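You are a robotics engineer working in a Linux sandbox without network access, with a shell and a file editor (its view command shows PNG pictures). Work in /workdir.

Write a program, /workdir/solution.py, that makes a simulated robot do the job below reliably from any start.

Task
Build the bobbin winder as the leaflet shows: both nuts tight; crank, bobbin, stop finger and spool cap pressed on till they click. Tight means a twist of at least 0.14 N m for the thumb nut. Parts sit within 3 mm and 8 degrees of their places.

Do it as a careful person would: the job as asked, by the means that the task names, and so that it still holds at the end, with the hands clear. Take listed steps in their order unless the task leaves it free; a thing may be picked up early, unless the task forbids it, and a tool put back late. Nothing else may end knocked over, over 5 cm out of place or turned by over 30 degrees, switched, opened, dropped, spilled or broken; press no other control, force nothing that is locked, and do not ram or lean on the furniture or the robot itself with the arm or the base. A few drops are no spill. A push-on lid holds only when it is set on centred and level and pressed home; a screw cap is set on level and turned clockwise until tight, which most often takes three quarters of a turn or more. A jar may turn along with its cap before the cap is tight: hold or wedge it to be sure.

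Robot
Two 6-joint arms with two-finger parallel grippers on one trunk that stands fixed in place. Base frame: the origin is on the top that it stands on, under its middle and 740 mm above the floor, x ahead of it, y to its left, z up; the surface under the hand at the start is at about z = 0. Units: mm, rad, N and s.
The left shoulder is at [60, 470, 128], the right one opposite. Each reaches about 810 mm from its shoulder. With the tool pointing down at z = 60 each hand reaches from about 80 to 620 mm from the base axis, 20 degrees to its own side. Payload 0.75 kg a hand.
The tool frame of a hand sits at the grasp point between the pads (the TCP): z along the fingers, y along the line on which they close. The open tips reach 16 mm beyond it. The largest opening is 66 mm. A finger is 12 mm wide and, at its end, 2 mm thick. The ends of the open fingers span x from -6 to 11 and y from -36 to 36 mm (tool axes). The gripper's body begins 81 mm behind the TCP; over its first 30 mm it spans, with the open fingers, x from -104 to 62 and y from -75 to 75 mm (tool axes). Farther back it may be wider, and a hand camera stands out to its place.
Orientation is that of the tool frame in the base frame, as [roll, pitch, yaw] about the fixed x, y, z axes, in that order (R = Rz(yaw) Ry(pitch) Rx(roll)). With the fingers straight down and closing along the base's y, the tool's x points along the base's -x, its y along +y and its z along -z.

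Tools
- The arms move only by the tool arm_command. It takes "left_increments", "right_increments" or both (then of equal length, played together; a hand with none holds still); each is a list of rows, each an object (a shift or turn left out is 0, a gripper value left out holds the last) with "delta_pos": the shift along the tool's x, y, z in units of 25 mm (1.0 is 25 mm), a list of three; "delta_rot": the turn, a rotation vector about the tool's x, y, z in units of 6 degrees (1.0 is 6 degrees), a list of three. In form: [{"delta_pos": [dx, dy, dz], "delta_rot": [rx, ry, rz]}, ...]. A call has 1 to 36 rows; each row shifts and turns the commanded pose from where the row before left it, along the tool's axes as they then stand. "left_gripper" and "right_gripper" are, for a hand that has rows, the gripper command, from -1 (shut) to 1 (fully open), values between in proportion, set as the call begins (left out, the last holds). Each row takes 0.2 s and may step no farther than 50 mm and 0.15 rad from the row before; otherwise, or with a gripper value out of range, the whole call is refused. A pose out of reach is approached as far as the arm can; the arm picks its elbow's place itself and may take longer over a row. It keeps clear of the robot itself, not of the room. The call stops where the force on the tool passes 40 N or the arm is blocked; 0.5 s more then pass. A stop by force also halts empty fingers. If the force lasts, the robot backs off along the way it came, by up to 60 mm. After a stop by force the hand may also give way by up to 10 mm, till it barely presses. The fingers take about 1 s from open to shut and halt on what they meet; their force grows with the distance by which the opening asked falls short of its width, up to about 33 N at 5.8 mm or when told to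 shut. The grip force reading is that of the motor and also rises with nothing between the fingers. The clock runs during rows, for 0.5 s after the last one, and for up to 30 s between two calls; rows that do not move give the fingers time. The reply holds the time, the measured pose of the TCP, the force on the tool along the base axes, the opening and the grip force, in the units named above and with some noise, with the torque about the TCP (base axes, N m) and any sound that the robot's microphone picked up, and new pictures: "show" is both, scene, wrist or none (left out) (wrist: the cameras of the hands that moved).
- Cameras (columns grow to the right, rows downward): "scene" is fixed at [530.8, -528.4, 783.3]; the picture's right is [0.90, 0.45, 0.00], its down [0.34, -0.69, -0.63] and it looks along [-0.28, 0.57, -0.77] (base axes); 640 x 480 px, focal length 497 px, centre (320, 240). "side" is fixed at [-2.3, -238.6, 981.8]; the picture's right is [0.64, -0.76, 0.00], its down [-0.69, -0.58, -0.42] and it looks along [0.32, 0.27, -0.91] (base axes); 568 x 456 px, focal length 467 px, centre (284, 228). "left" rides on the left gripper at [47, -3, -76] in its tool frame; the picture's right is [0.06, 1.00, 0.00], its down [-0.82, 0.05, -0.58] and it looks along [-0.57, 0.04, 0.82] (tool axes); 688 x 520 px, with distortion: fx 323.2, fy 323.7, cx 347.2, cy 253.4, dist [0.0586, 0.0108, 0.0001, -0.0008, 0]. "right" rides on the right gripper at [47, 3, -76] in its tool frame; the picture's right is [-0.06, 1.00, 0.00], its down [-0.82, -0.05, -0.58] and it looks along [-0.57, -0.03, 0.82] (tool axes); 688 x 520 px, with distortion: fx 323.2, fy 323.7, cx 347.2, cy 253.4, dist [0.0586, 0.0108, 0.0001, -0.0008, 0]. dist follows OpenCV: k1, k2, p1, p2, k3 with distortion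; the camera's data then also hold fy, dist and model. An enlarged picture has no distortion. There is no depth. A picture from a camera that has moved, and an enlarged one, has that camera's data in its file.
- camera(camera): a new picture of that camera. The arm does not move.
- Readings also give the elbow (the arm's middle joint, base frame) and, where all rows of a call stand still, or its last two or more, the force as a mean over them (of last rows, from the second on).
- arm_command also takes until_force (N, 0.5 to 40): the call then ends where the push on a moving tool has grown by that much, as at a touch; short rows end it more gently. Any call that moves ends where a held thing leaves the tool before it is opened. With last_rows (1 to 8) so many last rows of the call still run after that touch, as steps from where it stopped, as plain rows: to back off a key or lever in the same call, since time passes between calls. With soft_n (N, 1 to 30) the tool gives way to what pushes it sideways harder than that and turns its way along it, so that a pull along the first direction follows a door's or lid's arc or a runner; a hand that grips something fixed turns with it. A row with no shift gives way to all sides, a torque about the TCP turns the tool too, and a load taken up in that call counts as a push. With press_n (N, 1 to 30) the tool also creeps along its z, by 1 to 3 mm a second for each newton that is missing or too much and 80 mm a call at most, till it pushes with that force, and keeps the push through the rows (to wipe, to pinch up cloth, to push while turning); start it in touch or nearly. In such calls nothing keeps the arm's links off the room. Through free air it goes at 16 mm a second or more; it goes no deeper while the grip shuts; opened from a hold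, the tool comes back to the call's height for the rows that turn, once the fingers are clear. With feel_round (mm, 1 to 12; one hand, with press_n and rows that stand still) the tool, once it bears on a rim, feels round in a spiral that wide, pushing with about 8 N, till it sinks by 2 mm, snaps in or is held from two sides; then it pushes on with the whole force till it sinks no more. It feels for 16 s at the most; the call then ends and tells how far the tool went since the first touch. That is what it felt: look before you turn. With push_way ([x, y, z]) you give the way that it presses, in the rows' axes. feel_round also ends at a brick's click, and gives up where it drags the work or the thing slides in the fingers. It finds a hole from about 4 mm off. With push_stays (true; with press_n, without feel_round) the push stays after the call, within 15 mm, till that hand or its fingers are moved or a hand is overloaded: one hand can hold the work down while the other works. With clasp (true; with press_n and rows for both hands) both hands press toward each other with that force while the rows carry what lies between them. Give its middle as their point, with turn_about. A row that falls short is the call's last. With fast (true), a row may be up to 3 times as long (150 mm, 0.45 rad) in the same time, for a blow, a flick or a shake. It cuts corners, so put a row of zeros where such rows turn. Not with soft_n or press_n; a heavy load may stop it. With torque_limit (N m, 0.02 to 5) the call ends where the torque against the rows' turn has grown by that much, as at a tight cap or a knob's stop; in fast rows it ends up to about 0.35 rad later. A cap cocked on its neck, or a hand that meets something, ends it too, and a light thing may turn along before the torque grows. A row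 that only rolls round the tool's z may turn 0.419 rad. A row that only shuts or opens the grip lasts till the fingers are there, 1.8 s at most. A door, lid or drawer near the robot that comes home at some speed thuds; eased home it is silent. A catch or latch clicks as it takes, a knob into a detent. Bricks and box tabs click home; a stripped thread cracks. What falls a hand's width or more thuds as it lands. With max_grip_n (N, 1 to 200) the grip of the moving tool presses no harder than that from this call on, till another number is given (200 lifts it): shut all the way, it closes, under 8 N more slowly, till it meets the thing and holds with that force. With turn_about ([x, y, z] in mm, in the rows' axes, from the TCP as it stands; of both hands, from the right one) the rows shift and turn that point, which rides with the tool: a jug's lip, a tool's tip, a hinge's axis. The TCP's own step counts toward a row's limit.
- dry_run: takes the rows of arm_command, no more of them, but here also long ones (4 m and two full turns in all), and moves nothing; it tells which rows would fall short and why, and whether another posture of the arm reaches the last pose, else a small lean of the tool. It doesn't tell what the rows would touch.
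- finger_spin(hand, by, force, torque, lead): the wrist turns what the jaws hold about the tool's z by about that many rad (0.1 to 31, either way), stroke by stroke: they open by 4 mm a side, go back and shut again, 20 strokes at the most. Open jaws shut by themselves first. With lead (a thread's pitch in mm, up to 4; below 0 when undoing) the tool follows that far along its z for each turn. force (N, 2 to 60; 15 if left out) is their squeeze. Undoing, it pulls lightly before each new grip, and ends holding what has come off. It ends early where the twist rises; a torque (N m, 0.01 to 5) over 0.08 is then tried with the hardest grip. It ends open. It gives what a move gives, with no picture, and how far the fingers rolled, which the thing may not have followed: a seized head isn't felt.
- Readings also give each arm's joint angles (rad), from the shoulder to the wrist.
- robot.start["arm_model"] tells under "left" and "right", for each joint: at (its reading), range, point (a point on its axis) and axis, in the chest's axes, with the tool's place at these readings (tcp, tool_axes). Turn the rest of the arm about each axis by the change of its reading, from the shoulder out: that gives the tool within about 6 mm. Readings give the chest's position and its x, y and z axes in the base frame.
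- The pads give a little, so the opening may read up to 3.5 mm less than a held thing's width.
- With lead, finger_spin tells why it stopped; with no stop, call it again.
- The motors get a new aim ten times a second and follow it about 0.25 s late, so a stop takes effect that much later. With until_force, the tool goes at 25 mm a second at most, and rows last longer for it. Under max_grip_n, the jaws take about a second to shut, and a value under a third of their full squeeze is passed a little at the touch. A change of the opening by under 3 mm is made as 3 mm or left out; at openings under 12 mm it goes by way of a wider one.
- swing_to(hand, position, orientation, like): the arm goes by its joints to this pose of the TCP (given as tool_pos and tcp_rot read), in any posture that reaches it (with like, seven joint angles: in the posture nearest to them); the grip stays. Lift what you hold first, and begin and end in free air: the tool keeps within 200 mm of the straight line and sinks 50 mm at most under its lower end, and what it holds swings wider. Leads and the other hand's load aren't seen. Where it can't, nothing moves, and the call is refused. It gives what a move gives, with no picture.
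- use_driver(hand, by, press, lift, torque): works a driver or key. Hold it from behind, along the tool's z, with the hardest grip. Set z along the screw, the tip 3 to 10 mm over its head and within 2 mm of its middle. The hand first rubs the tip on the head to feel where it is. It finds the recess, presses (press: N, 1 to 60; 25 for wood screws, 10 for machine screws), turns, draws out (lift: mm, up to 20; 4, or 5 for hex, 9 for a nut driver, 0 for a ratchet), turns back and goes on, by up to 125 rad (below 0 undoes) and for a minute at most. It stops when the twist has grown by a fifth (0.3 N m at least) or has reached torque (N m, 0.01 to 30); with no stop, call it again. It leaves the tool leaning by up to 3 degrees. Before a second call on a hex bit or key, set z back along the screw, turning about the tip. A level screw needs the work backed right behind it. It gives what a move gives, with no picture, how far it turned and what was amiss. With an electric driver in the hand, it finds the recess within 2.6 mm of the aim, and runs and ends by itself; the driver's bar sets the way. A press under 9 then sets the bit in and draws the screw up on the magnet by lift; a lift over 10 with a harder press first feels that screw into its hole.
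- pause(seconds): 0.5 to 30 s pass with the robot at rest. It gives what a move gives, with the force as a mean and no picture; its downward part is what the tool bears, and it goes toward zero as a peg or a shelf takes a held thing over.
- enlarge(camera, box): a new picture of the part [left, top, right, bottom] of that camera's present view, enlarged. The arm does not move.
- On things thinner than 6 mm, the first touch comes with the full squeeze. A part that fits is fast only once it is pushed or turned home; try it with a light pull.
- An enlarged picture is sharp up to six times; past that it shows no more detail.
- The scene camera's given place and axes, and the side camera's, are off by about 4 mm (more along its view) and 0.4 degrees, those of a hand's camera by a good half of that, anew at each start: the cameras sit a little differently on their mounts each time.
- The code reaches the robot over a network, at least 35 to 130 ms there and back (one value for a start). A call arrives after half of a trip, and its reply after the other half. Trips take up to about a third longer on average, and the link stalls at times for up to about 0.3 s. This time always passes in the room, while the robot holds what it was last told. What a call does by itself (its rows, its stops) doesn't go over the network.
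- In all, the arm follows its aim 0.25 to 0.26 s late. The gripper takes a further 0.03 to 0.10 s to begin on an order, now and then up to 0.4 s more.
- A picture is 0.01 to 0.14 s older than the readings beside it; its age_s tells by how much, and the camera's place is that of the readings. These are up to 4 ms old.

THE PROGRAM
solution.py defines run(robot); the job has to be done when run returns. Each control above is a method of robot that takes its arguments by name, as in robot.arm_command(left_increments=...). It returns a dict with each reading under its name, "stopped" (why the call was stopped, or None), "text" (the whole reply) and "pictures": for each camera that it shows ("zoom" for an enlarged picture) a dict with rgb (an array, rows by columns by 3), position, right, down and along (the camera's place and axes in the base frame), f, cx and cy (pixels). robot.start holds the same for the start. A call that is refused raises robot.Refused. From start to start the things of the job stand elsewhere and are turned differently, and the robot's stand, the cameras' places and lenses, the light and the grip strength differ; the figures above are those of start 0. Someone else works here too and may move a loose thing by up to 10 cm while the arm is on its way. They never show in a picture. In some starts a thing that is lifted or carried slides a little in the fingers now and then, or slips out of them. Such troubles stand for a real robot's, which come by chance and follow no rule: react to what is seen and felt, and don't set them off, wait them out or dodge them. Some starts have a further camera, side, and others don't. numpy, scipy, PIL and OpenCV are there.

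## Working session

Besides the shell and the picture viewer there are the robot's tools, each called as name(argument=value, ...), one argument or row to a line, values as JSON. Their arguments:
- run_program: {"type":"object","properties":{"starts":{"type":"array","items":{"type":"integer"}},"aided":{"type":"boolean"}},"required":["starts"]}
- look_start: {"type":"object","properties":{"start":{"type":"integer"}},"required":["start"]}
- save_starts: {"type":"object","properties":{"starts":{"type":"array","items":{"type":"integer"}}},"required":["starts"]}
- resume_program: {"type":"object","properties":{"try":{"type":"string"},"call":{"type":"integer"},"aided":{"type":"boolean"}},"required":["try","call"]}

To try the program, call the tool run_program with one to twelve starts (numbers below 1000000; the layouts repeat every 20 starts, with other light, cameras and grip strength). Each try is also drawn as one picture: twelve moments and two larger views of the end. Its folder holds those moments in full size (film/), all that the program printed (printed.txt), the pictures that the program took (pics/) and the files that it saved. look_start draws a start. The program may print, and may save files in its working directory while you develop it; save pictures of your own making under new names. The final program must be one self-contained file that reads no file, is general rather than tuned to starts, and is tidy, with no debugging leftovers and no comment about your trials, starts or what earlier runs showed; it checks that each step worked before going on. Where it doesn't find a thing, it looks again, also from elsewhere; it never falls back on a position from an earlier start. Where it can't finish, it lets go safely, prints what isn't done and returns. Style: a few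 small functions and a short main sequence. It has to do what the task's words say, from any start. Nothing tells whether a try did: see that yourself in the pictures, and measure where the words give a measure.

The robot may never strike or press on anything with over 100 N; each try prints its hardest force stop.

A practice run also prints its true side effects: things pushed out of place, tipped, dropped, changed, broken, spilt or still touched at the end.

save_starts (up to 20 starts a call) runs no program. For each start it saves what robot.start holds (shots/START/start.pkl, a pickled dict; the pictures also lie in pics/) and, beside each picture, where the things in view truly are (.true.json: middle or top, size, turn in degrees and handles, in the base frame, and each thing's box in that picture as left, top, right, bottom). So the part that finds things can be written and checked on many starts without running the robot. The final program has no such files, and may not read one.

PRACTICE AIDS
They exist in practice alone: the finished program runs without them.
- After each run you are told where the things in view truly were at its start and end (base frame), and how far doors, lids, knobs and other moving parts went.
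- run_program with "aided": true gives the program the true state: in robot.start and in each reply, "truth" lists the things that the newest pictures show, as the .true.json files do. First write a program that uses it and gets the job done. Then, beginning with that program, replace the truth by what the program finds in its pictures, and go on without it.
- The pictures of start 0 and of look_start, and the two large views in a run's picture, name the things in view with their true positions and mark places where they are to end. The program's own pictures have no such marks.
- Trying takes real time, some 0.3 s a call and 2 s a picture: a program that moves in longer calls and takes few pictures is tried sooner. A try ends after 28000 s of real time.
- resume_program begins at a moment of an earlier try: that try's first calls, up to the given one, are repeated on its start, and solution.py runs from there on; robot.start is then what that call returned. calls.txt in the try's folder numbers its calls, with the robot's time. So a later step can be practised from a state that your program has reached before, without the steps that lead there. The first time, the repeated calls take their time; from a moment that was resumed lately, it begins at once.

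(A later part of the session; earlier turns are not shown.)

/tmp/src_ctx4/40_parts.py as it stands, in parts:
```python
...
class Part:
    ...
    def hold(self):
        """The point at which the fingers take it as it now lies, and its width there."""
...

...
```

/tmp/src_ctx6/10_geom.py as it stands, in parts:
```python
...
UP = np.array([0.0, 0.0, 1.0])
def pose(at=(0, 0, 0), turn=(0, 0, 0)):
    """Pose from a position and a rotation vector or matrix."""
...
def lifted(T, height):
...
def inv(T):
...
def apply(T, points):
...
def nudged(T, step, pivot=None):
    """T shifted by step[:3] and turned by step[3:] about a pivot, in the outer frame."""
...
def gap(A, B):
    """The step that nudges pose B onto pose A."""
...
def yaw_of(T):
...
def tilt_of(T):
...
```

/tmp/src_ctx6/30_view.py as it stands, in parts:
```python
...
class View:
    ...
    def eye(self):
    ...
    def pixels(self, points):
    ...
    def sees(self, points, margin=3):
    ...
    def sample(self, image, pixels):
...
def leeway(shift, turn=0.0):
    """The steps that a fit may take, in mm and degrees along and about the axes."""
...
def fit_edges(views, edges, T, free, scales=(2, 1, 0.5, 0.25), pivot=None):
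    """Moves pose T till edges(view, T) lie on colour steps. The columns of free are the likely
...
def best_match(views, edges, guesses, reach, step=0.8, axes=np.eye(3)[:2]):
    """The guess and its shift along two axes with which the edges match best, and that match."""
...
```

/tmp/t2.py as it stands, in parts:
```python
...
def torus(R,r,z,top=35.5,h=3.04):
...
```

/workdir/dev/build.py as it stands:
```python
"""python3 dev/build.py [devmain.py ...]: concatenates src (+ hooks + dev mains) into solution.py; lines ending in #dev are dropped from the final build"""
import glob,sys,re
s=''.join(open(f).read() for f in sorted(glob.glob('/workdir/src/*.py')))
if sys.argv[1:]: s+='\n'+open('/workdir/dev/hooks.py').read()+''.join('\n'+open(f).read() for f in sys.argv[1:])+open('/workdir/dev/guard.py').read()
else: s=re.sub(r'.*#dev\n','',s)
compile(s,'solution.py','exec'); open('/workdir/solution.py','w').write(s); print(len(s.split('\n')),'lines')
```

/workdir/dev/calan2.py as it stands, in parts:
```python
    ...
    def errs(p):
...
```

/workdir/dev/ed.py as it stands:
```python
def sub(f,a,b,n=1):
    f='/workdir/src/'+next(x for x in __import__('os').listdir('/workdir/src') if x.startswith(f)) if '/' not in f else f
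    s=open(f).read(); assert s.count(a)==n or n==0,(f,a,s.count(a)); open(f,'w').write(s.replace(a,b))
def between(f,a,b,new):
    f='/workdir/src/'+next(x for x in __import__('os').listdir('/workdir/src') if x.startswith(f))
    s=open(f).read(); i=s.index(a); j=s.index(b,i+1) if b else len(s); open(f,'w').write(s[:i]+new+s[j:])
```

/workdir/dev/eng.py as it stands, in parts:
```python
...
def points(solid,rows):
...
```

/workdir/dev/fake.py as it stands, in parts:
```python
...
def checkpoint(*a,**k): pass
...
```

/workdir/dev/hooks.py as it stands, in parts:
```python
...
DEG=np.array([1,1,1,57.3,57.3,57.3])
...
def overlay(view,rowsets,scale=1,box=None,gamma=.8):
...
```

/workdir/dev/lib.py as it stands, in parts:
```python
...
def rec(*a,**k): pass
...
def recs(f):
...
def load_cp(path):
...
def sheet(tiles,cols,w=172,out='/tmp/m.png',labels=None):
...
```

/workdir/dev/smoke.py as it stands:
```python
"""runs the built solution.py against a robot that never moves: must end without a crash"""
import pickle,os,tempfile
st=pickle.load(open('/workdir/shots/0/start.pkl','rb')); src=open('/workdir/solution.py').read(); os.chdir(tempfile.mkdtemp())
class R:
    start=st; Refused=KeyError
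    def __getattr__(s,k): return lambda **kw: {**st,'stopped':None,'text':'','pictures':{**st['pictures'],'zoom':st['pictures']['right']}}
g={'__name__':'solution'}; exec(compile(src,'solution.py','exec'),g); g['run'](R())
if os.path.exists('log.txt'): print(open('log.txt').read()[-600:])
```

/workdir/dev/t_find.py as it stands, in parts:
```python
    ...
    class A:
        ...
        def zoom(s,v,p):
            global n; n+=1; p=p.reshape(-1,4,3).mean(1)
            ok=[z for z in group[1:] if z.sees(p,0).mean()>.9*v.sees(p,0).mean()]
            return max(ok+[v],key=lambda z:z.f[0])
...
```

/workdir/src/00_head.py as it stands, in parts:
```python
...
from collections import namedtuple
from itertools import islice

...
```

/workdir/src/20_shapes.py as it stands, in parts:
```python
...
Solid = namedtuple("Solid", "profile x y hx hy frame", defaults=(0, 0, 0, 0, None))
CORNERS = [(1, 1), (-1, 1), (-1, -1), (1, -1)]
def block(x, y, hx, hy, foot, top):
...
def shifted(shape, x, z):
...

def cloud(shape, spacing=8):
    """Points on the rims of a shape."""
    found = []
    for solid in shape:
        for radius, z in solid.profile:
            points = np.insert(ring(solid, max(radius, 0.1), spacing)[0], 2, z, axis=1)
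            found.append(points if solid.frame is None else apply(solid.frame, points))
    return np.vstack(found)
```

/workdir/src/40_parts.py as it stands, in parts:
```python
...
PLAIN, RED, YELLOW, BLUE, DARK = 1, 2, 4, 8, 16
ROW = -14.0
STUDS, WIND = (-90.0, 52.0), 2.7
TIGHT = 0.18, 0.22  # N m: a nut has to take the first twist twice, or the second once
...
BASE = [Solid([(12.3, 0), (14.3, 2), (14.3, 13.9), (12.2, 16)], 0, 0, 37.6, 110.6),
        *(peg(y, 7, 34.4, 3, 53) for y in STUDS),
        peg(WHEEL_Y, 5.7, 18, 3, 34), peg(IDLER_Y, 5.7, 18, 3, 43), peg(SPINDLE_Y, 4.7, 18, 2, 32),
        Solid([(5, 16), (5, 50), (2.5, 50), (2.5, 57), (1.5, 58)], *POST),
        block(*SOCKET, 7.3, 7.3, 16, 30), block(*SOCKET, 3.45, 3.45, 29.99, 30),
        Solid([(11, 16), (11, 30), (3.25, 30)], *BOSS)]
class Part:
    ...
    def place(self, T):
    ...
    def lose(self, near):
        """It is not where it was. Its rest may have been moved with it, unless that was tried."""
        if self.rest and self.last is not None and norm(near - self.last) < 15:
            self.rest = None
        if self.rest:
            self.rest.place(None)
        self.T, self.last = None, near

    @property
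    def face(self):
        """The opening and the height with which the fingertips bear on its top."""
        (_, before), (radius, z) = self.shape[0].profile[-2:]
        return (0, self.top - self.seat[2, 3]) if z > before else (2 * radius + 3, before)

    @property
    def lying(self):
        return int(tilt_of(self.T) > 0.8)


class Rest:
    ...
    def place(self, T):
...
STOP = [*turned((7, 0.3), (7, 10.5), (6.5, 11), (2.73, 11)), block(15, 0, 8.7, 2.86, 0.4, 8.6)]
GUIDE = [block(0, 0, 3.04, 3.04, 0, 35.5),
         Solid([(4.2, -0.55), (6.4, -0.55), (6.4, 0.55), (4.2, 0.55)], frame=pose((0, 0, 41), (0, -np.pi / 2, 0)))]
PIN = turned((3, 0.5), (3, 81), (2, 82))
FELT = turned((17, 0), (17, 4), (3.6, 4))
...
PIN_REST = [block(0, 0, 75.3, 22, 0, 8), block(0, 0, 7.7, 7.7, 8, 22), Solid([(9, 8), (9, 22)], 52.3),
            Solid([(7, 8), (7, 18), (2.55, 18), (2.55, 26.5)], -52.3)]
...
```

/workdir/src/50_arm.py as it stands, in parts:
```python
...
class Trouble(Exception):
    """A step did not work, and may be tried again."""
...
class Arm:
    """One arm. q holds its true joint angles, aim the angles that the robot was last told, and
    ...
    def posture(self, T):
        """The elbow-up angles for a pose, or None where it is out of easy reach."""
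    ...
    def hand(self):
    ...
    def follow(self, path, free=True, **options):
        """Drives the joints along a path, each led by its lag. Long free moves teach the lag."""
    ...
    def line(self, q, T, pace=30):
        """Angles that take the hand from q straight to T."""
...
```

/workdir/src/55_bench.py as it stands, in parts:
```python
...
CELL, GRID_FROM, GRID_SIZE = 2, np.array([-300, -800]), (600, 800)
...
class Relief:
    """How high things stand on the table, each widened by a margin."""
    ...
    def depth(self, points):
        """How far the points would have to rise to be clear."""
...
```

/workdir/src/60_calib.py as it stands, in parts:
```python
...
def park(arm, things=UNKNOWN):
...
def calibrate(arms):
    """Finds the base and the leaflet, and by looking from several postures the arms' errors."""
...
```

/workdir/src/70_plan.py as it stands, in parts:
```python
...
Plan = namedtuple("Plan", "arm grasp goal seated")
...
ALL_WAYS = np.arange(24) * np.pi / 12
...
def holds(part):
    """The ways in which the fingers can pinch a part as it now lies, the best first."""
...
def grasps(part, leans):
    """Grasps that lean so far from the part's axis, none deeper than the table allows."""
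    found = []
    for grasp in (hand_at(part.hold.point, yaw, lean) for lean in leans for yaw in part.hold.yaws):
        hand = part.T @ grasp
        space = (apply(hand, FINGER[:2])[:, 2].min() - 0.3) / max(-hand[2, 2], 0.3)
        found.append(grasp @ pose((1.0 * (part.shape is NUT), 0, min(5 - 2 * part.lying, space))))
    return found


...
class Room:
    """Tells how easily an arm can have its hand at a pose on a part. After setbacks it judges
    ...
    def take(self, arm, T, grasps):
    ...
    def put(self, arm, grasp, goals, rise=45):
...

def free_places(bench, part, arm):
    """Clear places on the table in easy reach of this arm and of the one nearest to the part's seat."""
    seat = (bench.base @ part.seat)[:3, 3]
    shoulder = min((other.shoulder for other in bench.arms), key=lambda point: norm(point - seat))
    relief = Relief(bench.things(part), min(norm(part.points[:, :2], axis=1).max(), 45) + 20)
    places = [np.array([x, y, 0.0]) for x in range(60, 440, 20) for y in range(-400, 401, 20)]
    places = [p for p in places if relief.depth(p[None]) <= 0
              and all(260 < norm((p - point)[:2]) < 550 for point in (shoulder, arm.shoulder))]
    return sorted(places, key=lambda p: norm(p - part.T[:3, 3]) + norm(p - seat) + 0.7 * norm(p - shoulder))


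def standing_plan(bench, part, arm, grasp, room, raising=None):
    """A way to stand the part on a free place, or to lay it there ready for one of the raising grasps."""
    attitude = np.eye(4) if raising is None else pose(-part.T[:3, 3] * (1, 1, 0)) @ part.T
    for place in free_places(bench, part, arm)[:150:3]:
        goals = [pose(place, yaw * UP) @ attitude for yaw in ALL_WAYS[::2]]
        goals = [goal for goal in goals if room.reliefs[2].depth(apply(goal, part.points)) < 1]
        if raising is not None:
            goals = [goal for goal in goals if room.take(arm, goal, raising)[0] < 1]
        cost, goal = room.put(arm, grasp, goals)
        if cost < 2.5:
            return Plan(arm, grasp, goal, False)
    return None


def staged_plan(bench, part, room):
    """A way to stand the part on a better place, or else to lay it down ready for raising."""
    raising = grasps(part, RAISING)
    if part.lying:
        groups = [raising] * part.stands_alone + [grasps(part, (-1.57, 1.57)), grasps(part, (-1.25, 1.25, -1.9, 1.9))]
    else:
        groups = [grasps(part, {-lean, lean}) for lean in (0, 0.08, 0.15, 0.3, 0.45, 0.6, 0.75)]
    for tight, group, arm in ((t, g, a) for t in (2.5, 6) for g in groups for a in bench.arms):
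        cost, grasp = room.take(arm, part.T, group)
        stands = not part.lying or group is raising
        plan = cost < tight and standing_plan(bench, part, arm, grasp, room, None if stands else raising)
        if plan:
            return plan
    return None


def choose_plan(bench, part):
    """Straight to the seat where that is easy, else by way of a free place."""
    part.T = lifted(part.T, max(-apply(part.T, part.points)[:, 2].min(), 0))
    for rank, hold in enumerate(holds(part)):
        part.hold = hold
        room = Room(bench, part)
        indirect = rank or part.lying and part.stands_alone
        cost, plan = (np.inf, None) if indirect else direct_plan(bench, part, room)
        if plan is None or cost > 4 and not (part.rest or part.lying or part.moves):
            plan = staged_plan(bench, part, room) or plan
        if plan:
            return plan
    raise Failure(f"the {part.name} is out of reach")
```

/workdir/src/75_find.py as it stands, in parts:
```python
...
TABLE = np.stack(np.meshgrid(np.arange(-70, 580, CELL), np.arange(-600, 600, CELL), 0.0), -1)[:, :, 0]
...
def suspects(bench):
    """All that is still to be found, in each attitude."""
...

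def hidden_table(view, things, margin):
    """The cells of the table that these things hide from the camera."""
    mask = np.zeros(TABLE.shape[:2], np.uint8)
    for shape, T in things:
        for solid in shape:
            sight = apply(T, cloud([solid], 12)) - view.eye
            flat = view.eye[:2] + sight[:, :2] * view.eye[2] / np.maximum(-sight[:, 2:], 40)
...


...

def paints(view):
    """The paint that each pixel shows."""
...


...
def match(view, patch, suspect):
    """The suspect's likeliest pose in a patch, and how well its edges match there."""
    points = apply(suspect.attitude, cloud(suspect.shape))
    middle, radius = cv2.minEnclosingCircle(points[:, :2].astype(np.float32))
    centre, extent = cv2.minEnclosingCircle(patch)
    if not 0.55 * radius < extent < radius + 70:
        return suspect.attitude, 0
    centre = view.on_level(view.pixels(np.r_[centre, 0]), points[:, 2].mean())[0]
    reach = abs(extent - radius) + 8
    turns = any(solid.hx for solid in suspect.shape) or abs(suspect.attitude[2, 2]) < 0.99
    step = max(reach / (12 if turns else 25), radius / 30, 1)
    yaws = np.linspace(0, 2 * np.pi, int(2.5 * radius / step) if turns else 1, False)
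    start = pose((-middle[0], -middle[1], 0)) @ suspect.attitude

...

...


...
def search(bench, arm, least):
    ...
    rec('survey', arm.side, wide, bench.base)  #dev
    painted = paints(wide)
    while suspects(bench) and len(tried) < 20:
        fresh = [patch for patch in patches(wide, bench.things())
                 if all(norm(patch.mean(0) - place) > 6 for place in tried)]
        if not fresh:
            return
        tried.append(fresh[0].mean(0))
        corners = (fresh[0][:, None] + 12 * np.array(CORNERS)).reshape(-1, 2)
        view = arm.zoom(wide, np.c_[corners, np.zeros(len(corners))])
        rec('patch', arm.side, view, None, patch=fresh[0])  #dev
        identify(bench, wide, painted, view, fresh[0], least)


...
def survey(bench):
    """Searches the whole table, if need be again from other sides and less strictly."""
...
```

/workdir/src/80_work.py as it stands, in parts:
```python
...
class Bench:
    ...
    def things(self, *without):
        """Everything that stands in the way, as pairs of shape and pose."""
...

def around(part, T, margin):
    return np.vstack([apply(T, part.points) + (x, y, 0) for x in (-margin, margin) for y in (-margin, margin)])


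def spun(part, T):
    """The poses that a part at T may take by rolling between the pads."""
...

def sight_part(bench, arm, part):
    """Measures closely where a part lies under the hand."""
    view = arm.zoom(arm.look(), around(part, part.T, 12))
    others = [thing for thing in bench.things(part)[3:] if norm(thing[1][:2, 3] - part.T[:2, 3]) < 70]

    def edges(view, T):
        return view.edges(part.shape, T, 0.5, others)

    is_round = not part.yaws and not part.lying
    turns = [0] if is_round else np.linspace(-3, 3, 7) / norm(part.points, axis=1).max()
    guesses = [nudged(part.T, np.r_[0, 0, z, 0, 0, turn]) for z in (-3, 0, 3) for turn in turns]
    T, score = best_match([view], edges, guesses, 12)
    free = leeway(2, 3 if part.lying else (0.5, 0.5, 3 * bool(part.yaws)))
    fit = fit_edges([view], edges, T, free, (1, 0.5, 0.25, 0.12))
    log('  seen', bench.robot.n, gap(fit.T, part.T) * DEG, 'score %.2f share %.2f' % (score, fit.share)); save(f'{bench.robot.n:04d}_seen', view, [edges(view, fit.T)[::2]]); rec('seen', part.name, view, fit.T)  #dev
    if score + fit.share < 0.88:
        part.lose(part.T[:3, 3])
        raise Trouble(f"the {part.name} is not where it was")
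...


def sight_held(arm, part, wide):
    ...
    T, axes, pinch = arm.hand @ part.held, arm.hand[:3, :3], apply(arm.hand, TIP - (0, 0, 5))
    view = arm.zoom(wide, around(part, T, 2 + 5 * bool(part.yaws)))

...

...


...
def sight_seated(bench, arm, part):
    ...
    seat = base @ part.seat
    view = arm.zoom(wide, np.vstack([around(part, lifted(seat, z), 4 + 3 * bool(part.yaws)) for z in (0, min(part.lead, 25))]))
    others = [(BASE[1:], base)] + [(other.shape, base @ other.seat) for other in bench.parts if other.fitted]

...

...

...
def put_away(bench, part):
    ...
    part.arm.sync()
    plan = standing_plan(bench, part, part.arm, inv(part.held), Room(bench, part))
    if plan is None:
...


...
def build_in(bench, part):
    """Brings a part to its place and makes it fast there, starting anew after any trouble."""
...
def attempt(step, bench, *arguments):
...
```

```bash
cd /workdir; export OMP_NUM_THREADS=1; cat > /tmp/t3.py <<'EOF'
exec(open('/tmp/t2.py').read().split('def ev')[0])
rng=np.random.default_rng(0)
def proc(view,T0,shape,mode):
    rest=T0@pose((0,0,-8)); others=[(PIN_REST,rest)]
    def edges(v,T): return v.edges(shape,T,.5,others)
    def both(v,T): return v.edges(shape+shifted(PIN_REST,0,-8),T,.5)
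    turns=np.linspace(-3,3,7)/norm(cloud(shape),axis=1).max()
    g=[nudged(T0,np.r_[0,0,z,0,0,t]) for z in(-3,0,3) for t in turns]
    if mode==0: T,sc=best_match([view],edges,g,12)
    else:
        T,sc0=best_match([view],both,g,12); others=[(PIN_REST,T@pose((0,0,-8)))]
        T,sc=best_match([view],edges,[lifted(T,z) for z in(-1.5,0,1.5)],1.6)
    f=fit_edges([view],edges,T,leeway(2,(.5,.5,3)),(1,.5,.25,.12)); return f,sc
tiles=[]
for name,shape in(('ring',GUIDE),('torus',torus(5.3,1.1,41))):
 for mode in(0,1):
  bad=0;n=0;sc=[];rng=np.random.default_rng(0);errs=[]
  for s,tag,v,T,k in D:
    if tag!='seen': continue
    if s=='58':
        if mode: f,x=proc(v,T,shape,mode); tiles.append(overlay(v,[v.edges(shape,f.T,.5)])); print(name,x,f.share,gap(f.T,T)*DEG)
        continue
    for i in range(4):
        T0=nudged(T,np.r_[rng.uniform(-7,7,2),rng.uniform(-3,3),0,0,rng.uniform(-.05,.05)])
        f,x=proc(v,T0,shape,mode); e=norm(apply(f.T,(0,0,27))-apply(T,(0,0,27))); n+=1; bad+=e>2.5; sc.append((x,f.share)); errs.append(e)
  print(name,mode,'bad',bad,n,np.mean(sc,0),np.min(sc,0),np.percentile(errs,[50,90,100]),flush=True)
sheet(tiles,4,340,'/tmp/a.png')
EOF
time python3 -W ignore /tmp/t3.py
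```

```text
ring 0 bad 5 56 [0.52 0.8 ] [0.43 0.72] [0.52 1.85 2.94]
ring 0.5286993602559935 0.8160834383837041 [ 1.2   6.12  1.04 -0.63  0.2  -3.14]
ring 0.3843025153822728 0.5616112559143777 [-1.4  -7.    1.09  1.58  0.17 -9.11]
ring 0.20802666328159014 0.20706412778103178 [-6.07  5.58 -1.48  0.08  0.01 -3.11]
ring 0.3765057023921438 0.6891118889494878 [ 0.08  0.09  0.12 -0.05 -0.05 -1.81]
ring 1 bad 3 56 [0.52 0.82] [0.4  0.76] [0.57 1.58 3.08]
torus 0 bad 5 56 [0.6  0.78] [0.49 0.69] [0.64 2.01 5.62]
torus 0.6041803818684611 0.7810418425786384 [ 1.1   6.03  1.38 -0.57  0.18 -4.6 ]
torus 0.30059613911861416 0.5645569777136663 [ -4.65  -5.71  -3.09   1.82  -0.05 -10.33]
torus 0.2697491811272123 0.29140524682026536 [-5.57  5.79 -1.47  0.08  0.01 -2.85]
torus 0.47756279517711603 0.649387166530971 [ 0.85 -0.23  2.05 -0.06  0.06  3.66]
torus 1 bad 0 56 [0.59 0.79] [0.48 0.71] [0.53 1.41 1.83]
real	1m21.132s
user	1m23.074s
sys	0m3.107s
```

View /tmp/a.png

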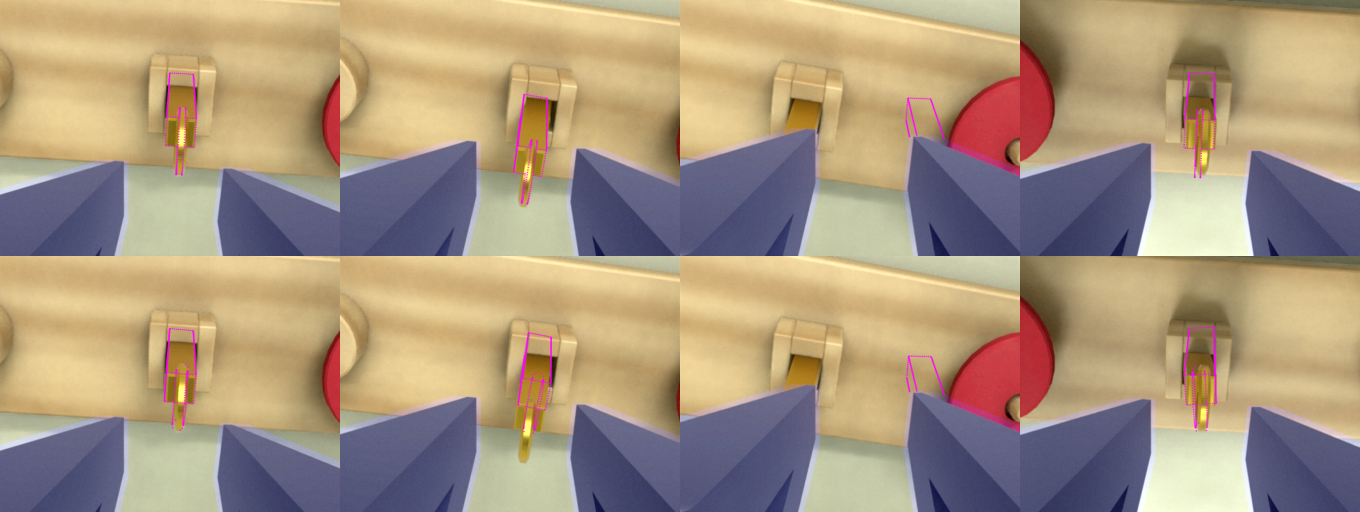

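```bash
cd /workdir; export OMP_NUM_THREADS=1; cat > /tmp/e2.py <<'EOF'
exec(open('dev/ed.py').read())
between('40','GUIDE = [block','PIN = turned','''EYE = [(5.3 + 1.1 * np.sin(angle), -1.1 * np.cos(angle)) for angle in np.arange(12) * np.pi / 6]
GUIDE = [block(0, 0, 3.04, 3.04, 0, 35.5), Solid(EYE, frame=pose((0, 0, 41), (0, -np.pi / 2, 0)))]
''')
between('80','def sight_part','    free = leeway(2, 3 if','''def sight_part(bench, arm, part):
    """Measures closely where a part lies under the hand. Its rest, if it has one, shows the way."""
    view = arm.zoom(arm.look(), around(part, part.T, 12))
    is_round = not part.yaws and not part.lying
    turns = [0] if is_round else np.linspace(-3, 3, 7) / norm(part.points, axis=1).max()
    guesses, reach = [nudged(part.T, np.r_[0, 0, z, 0, 0, turn]) for z in (-3, 0, 3) for turn in turns], 12
    if part.rest:
        laden, guesses = part.rest.laden(), [T @ inv(part.T) @ part.rest.T for T in guesses]
        part.rest.place(best_match([view], lambda view, T: view.edges(laden, T, 0.5), guesses, reach)[0])
        guesses, reach = [lifted(part.T, z) for z in (-1.5, 0, 1.5)], 2.4
    others = [thing for thing in bench.things(part)[3:] if norm(thing[1][:2, 3] - part.T[:2, 3]) < 70]

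    def edges(view, T):
        return view.edges(part.shape, T, 0.5, others)

    T, score = best_match([view], edges, guesses, reach)
''')
EOF
python3 /tmp/e2.py; cat > /tmp/t4.py <<'EOF'
exec(open('dev/lib.py').read())
rng=np.random.default_rng(0); L=[]
def log(*a): L.append(a)
res={}
for d in sorted(_g.glob('runs/038_start*')):
    b=load_cp(d+'/cp_found.pkl'); b.robot=type('R',(),{'n':0})
    for r in b.rests: r.loads=[(p,x,z) for p,x,z in r.loads]
    seen=set()
    for tag,name,v,T,k in recs(d+'/rec.pkl'):
        p=next((p for p in b.parts if p.name==name),None)
        if tag!='seen' or not p.rest or name in seen: continue
        seen.add(name); rest=p.rest; T0=rest.T.copy()
        class A:
            def look(s): pass
            def zoom(s,*a): return v
        for i in range(3):
            rest.place(T0); rest.place(pose(T[:3,3]-p.T[:3,3]+np.r_[rng.uniform(-7,7,2),rng.uniform(-3,3)])@T0); p.last=None
            try: sight_part(b,A(),p); e=norm(apply(p.T,(0,0,p.pinch))-apply(T,(0,0,p.pinch)))
            except Trouble: e=99
            res.setdefault(name,[]).append((e,*map(float,L[-1][3].split()[1::2])))
            if e>2.5: print(d,name,e,L[-1])
        rest.place(T0); p.rest=None; p.fitted=True
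for k,x in res.items(): print(k,np.mean(x,0),np.min(x,0),np.max(x,0))
EOF
time python3 -W ignore /tmp/t4.py; cat > /tmp/t5.py <<'EOF'
exec(open('dev/lib.py').read())
b=load_cp('runs/038_start57/cp_7.pkl'); Arm.admits=lambda s,T:True
p=b.parts[8]; print(p.T, b.leaflet[:3,3], yaw_of(b.leaflet)*57.3)
p.T=pose(np.r_[np.array([429.2,-78.2])-p.T[:2,3],0])@p.T
p.hold=holds(p)[0]; room=Room(b,p); print(apply(p.T,p.hold.point))
for lean in (-.75,.75,-1.25,1.25,-1.57,1.57,-1.9,1.9,-2.3,2.3):
    for g in grasps(p,[lean]):
        T=p.T@g; print(lean,'yaw %.0f tilt %.0f'%(yaw_of(T)*57.3,180-tilt_of(T)*57.3),T[:3,2],[round(r.depth(apply(T,room.points))) for r in room.reliefs],[a.posture(T) is not None for a in b.arms])
EOF
python3 -W ignore /tmp/t5.py
```

```text
runs/038_start58 thread guide 6.726497275922928 ('  seen', 0, array([ 0.01, -0.27, -0.87,  0.07,  0.19,  0.72]), 'score 0.58 share 0.79')
runs/038_start58 thread guide 6.476721465581441 ('  seen', 0, array([-2.09,  0.1 ,  6.35,  0.06,  0.24, -0.78]), 'score 0.66 share 0.78')
runs/038_start58 thread guide 6.624000353979384 ('  seen', 0, array([-0.03, -0.18,  0.93,  0.07,  0.2 , -0.62]), 'score 0.59 share 0.79')
bridge plate [0.01 0.91 0.89] [0.   0.79 0.86] [0.03 0.96 0.9 ]
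thread guide [1.42 0.6  0.79] [0.19 0.51 0.73] [6.73 0.66 0.83]
spool pin [0.35 0.63 0.79] [0.03 0.55 0.75] [0.8  0.7  0.81]
felt pad [0.02 0.91 0.84] [0.01 0.87 0.81] [0.04 0.93 0.87]
[[ -0.67  -0.08   0.73 412.13]
 [  0.74   0.03   0.68 -29.58]
 [ -0.08   1.     0.03   7.4 ]
 [  0.     0.     0.     1.  ]] [485.91  85.13   0.  ] 0.3796635700350402
[420.86 -41.     5.57]
-0.75 yaw -133 tilt 131 [-0.59 -0.47  0.65] [372, 386, 387] [False, False]
-0.75 yaw -142 tilt 45 [-0.49 -0.52 -0.7 ] [148, 161, 175] [False, False]
0.75 yaw 38 tilt 45 [-0.49 -0.52 -0.7 ] [69, 83, 97] [False, False]
0.75 yaw 47 tilt 131 [-0.59 -0.47  0.65] [376, 390, 390] [False, False]
-1.25 yaw -136 tilt 159 [-0.3  -0.18  0.93] [345, 345, 359] [False, False]
-1.25 yaw -139 tilt 17 [-0.16 -0.24 -0.96] [33, 33, 47] [False, False]
1.25 yaw 41 tilt 17 [-0.16 -0.24 -0.96] [0, 0, 0] [False, False]
1.25 yaw 44 tilt 159 [-0.3  -0.18  0.93] [333, 347, 347] [False, False]
-1.57 yaw -137 tilt 175 [-0.08  0.03  1.  ] [260, 274, 274] [False, False]
-1.57 yaw -137 tilt 5 [ 0.08 -0.03 -1.  ] [-1, -1, -1] [True, False]
1.57 yaw 43 tilt 5 [ 0.08 -0.03 -1.  ] [-1, -1, -1] [False, False]
1.57 yaw 43 tilt 175 [-0.08  0.03  1.  ] [247, 261, 275] [False, False]
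-1.9 yaw -139 tilt 163 [0.17 0.25 0.95] [241, 241, 241] [False, False]
-1.9 yaw -136 tilt 21 [ 0.31  0.19 -0.93] [0, 0, 0] [True, False]
1.9 yaw 44 tilt 21 [ 0.31  0.19 -0.93] [0, 0, 0] [True, False]
1.9 yaw 41 tilt 163 [0.17 0.25 0.95] [240, 240, 240] [False, False]
-2.3 yaw -141 tilt 140 [0.43 0.47 0.77] [210, 210, 210] [False, False]
-2.3 yaw -133 tilt 44 [ 0.55  0.43 -0.72] [1, 1, 1] [False, False]
2.3 yaw 47 tilt 44 [ 0.55  0.43 -0.72] [1, 1, 1] [False, False]
2.3 yaw 39 tilt 140 [0.43 0.47 0.77] [206, 206, 206] [False, False]
real	0m40.918s
user	0m40.928s
sys	0m1.492s
```

```bash
cd /workdir; export OMP_NUM_THREADS=1; cat dev/t_plan.py; grep -h "not where it was" -B1 -A2 runs/03[0138]_*/log.txt | grep -A1 TROUBLE | cut -c1-150; grep -h "left the tool" runs/03[0138]_*/printed.txt | cut -c1-40 | sort | uniq -c
```

```text
"""random displacements of each part by up to 100 mm: is there a plan?"""
__name__='x'
exec(open('dev/fake.py').read())
rng=np.random.default_rng(int(sys.argv[1])); bad=n=0
def log(*a): pass
for k in map(int,sys.argv[2:]):
  for rep in range(2):
    b=layout(k)
    for p in b.parts:
        T0=p.T
        if not p.rest:
            R=Relief(b.things(p),12)
            for _ in range(50):
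                a=rng.uniform(0,6.3); T=nudged(T0,np.r_[np.array([np.cos(a),np.sin(a),0])*rng.uniform(60,100),0,0,rng.uniform(-.5,.5)])
                if R.depth(apply(T,p.points)*(1,1,0))<=0 and -30<T[0,3]<520 and abs(T[1,3])<560: p.T=T; break
        at=p.T[:2,3].round(); n+=1
        try:
            import io,contextlib
            with contextlib.redirect_stdout(io.StringIO()) as o: build_in(b,p)
            if o.getvalue(): print(k,at,o.getvalue().split('\n')[0])
        except Failure as e: print(k,'FAIL',at,e,o.getvalue().split('\n')[0],flush=True); bad+=1; p.fitted=True; p.arm=None
print(bad,'of',n)
TROUBLE 767 the crank is not where it was (array([ 100.82, -389.7 ,  644.55]), 25.0)
TROUBLE 773 no way there None
  found crank 0.51 [  97.95 -216.52    8.  ] tilt 87
--
TROUBLE 95 the drive wheel is not where it was (array([ 280.06, -410.42,   61.57]), 25.5)
  found drive wheel 0.84 [ 333.97 -428.66    1.62] tilt 0
--
TROUBLE 804 the crank is not where it was (array([ 340.65, -235.83,   33.8 ]), 24.4)
  found crank 0.65 [ 288.04 -253.36    8.81] tilt 88
--
TROUBLE 446 the thumb nut is not where it was (array([ 362.64, -231.27,   39.01]), 33.3)
  found thumb nut 0.71 [ 369.05 -174.76    1.47] tilt 0
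--
TROUBLE 91 the drive wheel is not where it was (array([ 284.17, -234.5 ,   61.2 ]), 24.9)
  found drive wheel 0.80 [ 343.03 -164.9     0.72] tilt 0
--
TROUBLE 720 the crank is not where it was (array([405.23,   6.42,  29.53]), 25.5)
  found crank 0.57 [429.22 -78.18   9.04] tilt 88
--
TROUBLE 947 the thread guide is not where it was (array([351.18, 156.96,  55.64]), 17.1)
  found pin rest 0.66 [354.2  144.78  -2.13] tilt 0
      1 crank: stopped in row 5 (right hand): th
      1 crank: stopped in row 6 (right hand): th
      1 crank: stopped in row 7 (right hand): th
      1 idler hub: stopped in row 7 (left hand):
```

```bash
cd /workdir; export OMP_NUM_THREADS=1; cat > /tmp/e3.py <<'EOF'
exec(open('dev/ed.py').read())
between('70','def free_places','def staged_plan','''def free_places(bench, part, arm):
    """Clear places on the table in easy reach of an arm; first those that suit the arm nearest
    to the part's seat as well."""
    seat = (bench.base @ part.seat)[:3, 3]
    nearest = min((other.shoulder for other in bench.arms), key=lambda point: norm(point - seat))
    relief = Relief(bench.things(part), min(norm(part.points[:, :2], axis=1).max(), 45) + 20)

    def handy(place, shoulder):
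        return 260 < norm((place - shoulder)[:2]) < 550

    def detour(place):
        return norm(place - part.T[:3, 3]) + norm(place - seat) + 0.7 * norm(place - nearest)

    places = [np.array([x, y, 0.0]) for x in range(60, 440, 20) for y in range(-400, 401, 20)]
    places = [place for place in places if relief.depth(place[None]) <= 0 and handy(place, arm.shoulder)]
    return sorted(places, key=lambda place: (not handy(place, nearest), detour(place)))


def standing_plan(bench, part, arm, grasp, room, limit, raising=None):
    """A way, cheaper than the limit, to stand the part on a free place, or to lay it there
    ready for one of the raising grasps."""
    attitude = np.eye(4) if raising is None else pose(-part.T[:3, 3] * (1, 1, 0)) @ part.T
    for place in free_places(bench, part, arm)[:180:3]:
        goals = [pose(place, yaw * UP) @ attitude for yaw in ALL_WAYS[::2]]
        goals = [goal for goal in goals if room.reliefs[2].depth(apply(goal, part.points)) < 1]
        if raising is not None:
            goals = [goal for goal in goals if room.take(arm, goal, raising)[0] < 0.4 * limit]
        cost, goal = room.put(arm, grasp, goals)
        if cost < limit:
            return Plan(arm, grasp, goal, False)
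    return None


''')
sub('70','''    for tight, group, arm in ((t, g, a) for t in (2.5, 6) for g in groups for a in bench.arms):
        cost, grasp = room.take(arm, part.T, group)
        stands = not part.lying or group is raising
        plan = cost < tight and standing_plan(bench, part, arm, grasp, room, None if stands else raising)
''','''    for limit, group, arm in product((2.5, 6), groups, bench.arms):
        cost, grasp = room.take(arm, part.T, group)
        then = raising if part.lying and group is not raising else None
        plan = cost < limit and standing_plan(bench, part, arm, grasp, room, limit, then)
''')
sub('00','import islice','import islice, product')
sub('80','inv(part.held), Room(bench, part))','inv(part.held), Room(bench, part), 6)')
EOF
python3 /tmp/e3.py; (timeout 570 python3 -W ignore dev/t_plan.py 1 0 1 2 3 4 5 6 7 8 9 > /tmp/p1.txt 2>&1 &); timeout 570 python3 -W ignore dev/t_plan.py 2 10 11 12 13 14 15 16 17 18 19 > /tmp/p2.txt 2>&1; sleep 3; cat /tmp/p1.txt /tmp/p2.txt
```

```text
0 of 300
0 of 300
```

```bash
cd /workdir; for s in 59 56 73 61; do echo == $s; grep -B4 -A3 TROUBLE runs/038_start$s/log.txt | cut -c1-210 | head -24; done
```

```text
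== 59
  inspect 466 [ 0.42 -1.07  1.05  0.27  0.57 -0.  ] score 0.81 share 0.79
CHECKPOINT 5 466 clock 746.0 11:42:04 cpu 91
PLAN thumb nut right 466 [180.  60.   0.] yaw 45 75 lean 9
  seen 471 [ 1.58  3.59 -0.13 -0.16  0.44  0.  ] score 0.80 share 0.77
TROUBLE 471 out of reach (array([485.24, -19.61,  45.67]), 33.5)
PLAN thumb nut right 474 [180.  60.   0.] yaw 30 60 lean 17
  seen 479 [-0.64 -0.14 -0.4  -0.01  0.25 -0.  ] score 0.78 share 0.80
  grasp [-2.35 -0.27  0.81  0.05  0.08 -0.27] width 20.4
== 56
  found bridge rest 0.75 [339.14  43.08  -0.52] tilt 0
CHECKPOINT found 84 clock 151.4 11:28:12 cpu 54
PLAN drive wheel right 84 seated yaw 45 75 lean -0
  seen 91 [12.33 -0.29  2.82  0.04  0.01 -0.  ] score 0.01 share 0.01
TROUBLE 91 the drive wheel is not where it was (array([ 284.17, -234.5 ,   61.2 ]), 24.9)
  found drive wheel 0.80 [ 343.03 -164.9     0.72] tilt 0
PLAN drive wheel right 103 seated yaw 30 105 lean -0
  seen 108 [ 1.08  0.85  0.31  0.19 -0.11 -0.  ] score 0.83 share 0.77
--
  inspect 946 [-0.24  0.06 -0.16 -1.19  0.06  0.01] score 0.72 share 0.70
CHECKPOINT 8 946 clock 1420.0 11:58:37 cpu 158
PLAN stop finger left 946 seated yaw 128 0 lean 9
  seen 951 [-0.91 -0.36 -0.08  0.07  0.21 -0.24] score 0.83 share 0.77
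TROUBLE 960 the fingers did not get to the stop finger (array([ 175.2 , -135.9 ,    8.82]), 24.9)
PLAN stop finger left 963 seated yaw 128 0 lean 9
  seen 968 [-0.08  0.09 -0.    0.47 -0.03  0.18] score 0.81 share 0.79
  grasp [-0.67 -2.69 -0.15 -0.43 -0.18  0.03] width 12.8
== 73
CHECKPOINT 0 120 clock 213.2 11:28:48 cpu 47
PLAN idler hub right 120 seated yaw 165 270 lean -0
  seen 125 [-1.94 -0.69 -0.62  0.39  1.36  0.  ] score 0.89 share 0.83
  grasp [-2.36 -0.71 -5.18 -0.49  0.28  0.31] width 27.4
TROUBLE 134 the fingers missed the idler hub (array([439.68, -34.58,   1.18]), 27.4)
PLAN idler hub right 137 seated yaw 195 270 lean -0
  seen 142 [-0.38 -1.34 -0.75 -0.61  0.53 -0.  ] score 0.84 share 0.80
  grasp [ 0.86 -0.2  -0.92  0.25  0.07 -0.03] width 20.9
== 61
PLAN crank right 830 seated yaw 60 90 lean -0
  seen 835 [ 1.1   1.24 -1.92 -0.37 -0.21  0.6 ] score 0.68 share 0.71
  grasp [-0.82 -0.03  0.17  0.48 -0.13 -0.49] width 16.8
   call 847 arm_command | clock: 1301.7 / right joints allow a turn about the tool's z of: [3.316, -2.618] / stopped in row 7 (right hand): the held thing left the tool; the commanded pose is now the measured o
TROUBLE 847 stopped in row 7 (right hand): the held thing left the tool; the commanded pose is now the measured one (array([278.28,   7.65,  74.13]), 0.0)
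  base 853 [ 0.43  0.12 -0.95  0.29  0.74 -0.1 ] share 0.79
  inspect 854 [ -1.26  -0.38  -2.22   0.37   0.12 -19.77] score 0.33 share 0.34
  found crank 0.72 [323.71 -14.57   7.74] tilt 87
PLAN crank right 863 [ 160.   -120.      8.73] yaw 6 6 lean 90
  seen 870 [-0.74 -0.22 -1.09  0.32 -1.61 -0.08] score 0.72 share 0.76
  grasp [-0.64 -0.21  1.07  0.02 -0.4  -0.21] width 13.1
   call 880 arm_command | clock: 1360.5 / right joints allow a turn about the tool's z of: [2.094, -3.84] / stopped in row 6 (right hand): the held thing left the tool; the commanded pose is now the measured on
TROUBLE 880 stopped in row 6 (right hand): the held thing left the tool; the commanded pose is now the measured one (array([346.8 , -44.26,  25.98]), 0.0)
  found crank 0.69 [336.82 -10.25   7.81] tilt 87
PLAN crank right 888 [ 320.   -160.      8.74] yaw 9 9 lean 90
  seen 893 [ 0.05  0.8  -0.79  0.52 -1.42 -0.27] score 0.72 share 0.77
```

```bash
cd /workdir; export OMP_NUM_THREADS=1; cp -r src /tmp/src_ctx8a; cat > /tmp/e4.py <<'EOF'
exec(open('dev/ed.py').read())
sub('40','ROW = -14.0\n','ROW, DECK = -14.0, 16.0  # of the row of shafts, and the height of the base\'s top\n')
sub('40','''    @property
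    def lying(self):''','''    @property
    def lowest(self):
        return apply(self.T, self.points)[:, 2].min()

    @property
    def lying(self):''')
between('75','def hidden_table','def paints','''def hidden_floor(view, things, level):
    """The cells of a level floor that these things hide from the camera, with a margin."""
    mask = np.zeros(TABLE.shape[:2], np.uint8)
    for shape, T in things:
        for solid in shape:
            sight = apply(T, cloud([solid], 12)) - view.eye
            flat = view.eye[:2] + sight[:, :2] * (view.eye[2] - level) / np.maximum(-sight[:, 2:], 40)
            cells = ((flat - TABLE[0, 0, :2]) / CELL).round().astype(np.int32)
            cv2.fillConvexPoly(mask, cv2.convexHull(cells), 1)
    return cv2.dilate(mask, np.ones((7, 7))) > 0


def patches(bench, view, level):
    """The outlines of what the picture shows besides the known things, on the table or the base."""
    floor, things = TABLE + level * UP, bench.things()
    shade = cv2.GaussianBlur(np.log(view.rgb + 25), (0, 0), 1.2)
    slope = np.hypot(cv2.Sobel(shade, -1, 1, 0), cv2.Sobel(shade, -1, 0, 1)).max(2) / 8
    near = norm(floor - view.eye, axis=2) < min(1.6 * view.eye[2], 500)
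    if level == DECK:
        things = [(BASE[1:] if shape is BASE else shape, T) for shape, T in things]
        near &= (np.abs(apply(inv(bench.base), floor))[..., :2] < (45, 118)).all(2)
    busy = (view.sample(slope, view.pixels(floor)) > 0.03) & view.sees(floor) & near
    busy = (busy & ~hidden_floor(view, things, level)).astype(np.uint8)
    busy = cv2.morphologyEx(busy, cv2.MORPH_CLOSE, np.ones((3, 3)))
    outlines = cv2.findContours(busy, cv2.RETR_EXTERNAL, cv2.CHAIN_APPROX_NONE)[0]
    outlines = [floor[line[:, 0, 1], line[:, 0, 0]].astype(np.float32) for line in outlines]
    outlines = [line for line in outlines if min(cv2.minAreaRect(line[:, :2].copy())[1]) > 9]
    return sorted(outlines, key=len, reverse=True)


''')
sub('75','''    points = apply(suspect.attitude, cloud(suspect.shape))
''','''    attitude = lifted(suspect.attitude, patch[0, 2])
    points = apply(attitude, cloud(suspect.shape))
''')
sub('75','cv2.minEnclosingCircle(patch)','cv2.minEnclosingCircle(patch[:, :2].copy())')
sub('75','return suspect.attitude, 0','return attitude, 0')
sub('75','np.r_[centre, 0]), points','np.r_[centre, patch[0, 2]]), points')
sub('75','or abs(suspect.attitude[2, 2]) < 0.99','or tilt_of(attitude) > 0.1')
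sub('75','-middle[1], 0)) @ suspect.attitude','-middle[1], 0)) @ attitude')
sub('75','''    painted = paints(wide)
    while suspects(bench) and len(tried) < 20:
        fresh = [patch for patch in patches(wide, bench.things())
''','''    painted = paints(wide)
    levels = [0, DECK] if any(part.T is None and part.last is not None for part in bench.parts) else [0]
    while suspects(bench) and len(tried) < 20:
        fresh = [patch for level in levels for patch in patches(bench, wide, level)
''')
sub('75','''        corners = (fresh[0][:, None] + 12 * np.array(CORNERS)).reshape(-1, 2)
        view = arm.zoom(wide, np.c_[corners, np.zeros(len(corners))])
''','''        view = arm.zoom(wide, around(fresh[0], 12))
''')
sub('80','''def around(part, T, margin):
    return np.vstack([apply(T, part.points) + (x, y, 0) for x in (-margin, margin) for y in (-margin, margin)])


''','')
sub('20','def cloud(shape','''def around(points, margin):
    return np.vstack([points + (margin * x, margin * y, 0) for x, y in CORNERS])


def cloud(shape''')
sub('80','around(part, part.T, 12)','around(apply(part.T, part.points), 12)')
sub('80','around(part, T, 2 + 5','around(apply(T, part.points), 2 + 5')
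sub('80','''    view = arm.zoom(wide, np.vstack([around(part, lifted(seat, z), 4 + 3 * bool(part.yaws)) for z in (0, min(part.lead, 25))]))
''','''    span = np.vstack([apply(lifted(seat, z), part.points) for z in (0, min(part.lead, 25))])
    view = arm.zoom(wide, around(span, 4 + 3 * bool(part.yaws)))
''')
sub('70','''    found = []
    for grasp in''','''    found, floor = [], 0 if part.rest else part.lowest
    for grasp in''')
sub('70','[:, 2].min() - 0.3) / max','[:, 2].min() - floor - 0.3) / max')
sub('70','none deeper than the table allows','none deeper than what it lies on allows')
sub('70','pose(-part.T[:3, 3] * (1, 1, 0)) @ part.T','pose((*-part.T[:2, 3], -part.lowest)) @ part.T')
sub('70','''    part.T = lifted(part.T, max(-apply(part.T, part.points)[:, 2].min(), 0))
''','''    if not part.rest:
        part.T = lifted(part.T, DECK * (part.lowest > DECK / 2) - part.lowest)
''')
EOF
python3 /tmp/e4.py; grep -n "hidden_table\|around(" src/*.py | cut -c1-170; cat > dev/m_slip.py <<'EOF'
# dev: lets parts fall early in the carry, to practise the recovery
_travel=travel; SLIP={}
def travel(arm,T,things,load=np.zeros((0,3)),**o):
    part=SLIP.get('part')
    if not len(load) or part is None: return _travel(arm,T,things,load,**o)
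    SLIP['part']=None; keep=arm.follow; got=[]
    arm.follow=lambda path,**k: got.extend(path)
    _travel(arm,T,things,load); del arm.follow
    n=min(SLIP['rng'].integers(3,7),len(got)-2)
    if n>0: arm.follow(got[:n])
    arm.follow(got[max(n,0):n+3],**{arm.side+'_gripper':(arm.width+12)/33-1})
    log('DROPPED',part.name,bench_.robot.n,arm.tips,'in base frame',apply(inv(bench_.base),arm.tips)); raise Trouble('dropped')
NEEDS={8:0,2:1,7:3,5:4,6:4,12:11,13:11,14:13}
def build(bench):
    global bench_; bench_=bench
    if bench.base is None:
        for arm in bench.arms: park(arm)
        bench.base, bench.leaflet = calibrate(bench.arms)
        survey(bench); checkpoint(bench,'found')
    SLIP['rng']=rng=np.random.default_rng(int(abs(bench.base[0,3])*1000)); failed=[]
    for k,part in enumerate(bench.parts):
        if part.fitted or k==6 or NEEDS.get(k) in failed:
            if not part.fitted: failed.append(k)
            continue
        SLIP['part']=part if rng.random()<.6 else None; dropped=SLIP['part'] is not None
        try: build_in(bench,part); dropped and log('RECOVERED',part.name)
        except Failure as e:
            log('FAILED',part.name,e); failed.append(k); print('lost',part.name,e)
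            SLIP['part']=None
            for a in bench.arms: attempt(withdraw,bench,a)
            part.arm=part.held=None
            if part.T is None: part.T=pose((900,0,0)); part.rest=None
        checkpoint(bench,str(k))
EOF
python3 dev/build.py dev/m_slip.py; python3 -W ignore dev/smoke.py;  python3 -W ignore dev/fake.py 8 17; sed -i 's/p=p.reshape(-1,4,3).mean(1)/p=p.reshape(4,-1,3).mean(0)/' dev/t_find.py; ls runs/030_start3*/cp_cal.pkl | head -3; timeout 400 python3 -W ignore dev/t_find.py runs/030_start3[0-3]
```

```text
src/20_shapes.py:115:def around(points, margin):
src/75_find.py:143:        view = arm.zoom(wide, around(fresh[0], 12))
src/80_work.py:31:    view = arm.zoom(arm.look(), around(apply(part.T, part.points), 12))
src/80_work.py:57:    view = arm.zoom(wide, around(apply(T, part.points), 2 + 5 * bool(part.yaws)))
src/80_work.py:131:    view = arm.zoom(wide, around(span, 4 + 3 * bool(part.yaws)))
1936 lines
Stopped: the base was not found
Not fitted: drive wheel, idler hub, rubber tyre, spindle, bridge plate, thumb nut, thumb nut, bobbin, crank, stop finger, thread guide, spool pin, felt pad, thread spool, spool cap
START 12:24:32
FAILED 24 the base was not found
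END 0.0

layout 8 [124.99 -66.84]
    PLAN thumb nut right 172 [ 180. -220.    0.] yaw 21 75 lean 5
    PLAN crank right 280 [ 260.   -300.      8.29] yaw 75 45 lean 90
    PLAN crank right 303 [ 240. -280.    0.] yaw 45 180 lean 43
  calls 513 clock 650 cpu 28
layout 17 [220.    80.95]
    PLAN thumb nut right 168 [120.  60.   0.] yaw 53 90 lean -0
    PLAN crank right 276 [320.   -80.     8.29] yaw 222 132 lean 90
    PLAN crank right 299 [100. -60.   0.] yaw 312 180 lean 43
    PLAN crank right 320 seated yaw 90 90 lean 9
    PLAN stop finger left 351 seated yaw 29 0 lean 17
    PLAN spool cap right 473 [120.  60.   0.] yaw 47 90 lean -0
  calls 534 clock 681 cpu 35
runs/030_start30/cp_cal.pkl
runs/030_start31/cp_cal.pkl
runs/030_start32/cp_cal.pklTraceback (most recent call last):
  File "/workdir/dev/t_find.py", line 19, in <module>
    if group: search(b,A()); views+=1
              ~~~~~~^^^^^^^
TypeError: search() missing 1 required positional argument: 'least'
```

```bash
cd /workdir; export OMP_NUM_THREADS=1; sed -i 's/search(b,A())/search(b,A(),.5)/' dev/t_find.py; timeout 400 python3 -W ignore dev/t_find.py runs/030_start3[0-3]
```

```text
30 views 7 zooms 23 33s missing set() far {} weak []
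31 views 9 zooms 28 49s missing set() far {} weak ['bridge rest 0.53 ']
32 views 8 zooms 27 20s missing set() far {} weak ['crank 0.56 ']
33 views 7 zooms 15 16s missing set() far {} weak ['crank 0.54 ', 'spindle 0.52 ', 'bobbin 0.51 ']
```

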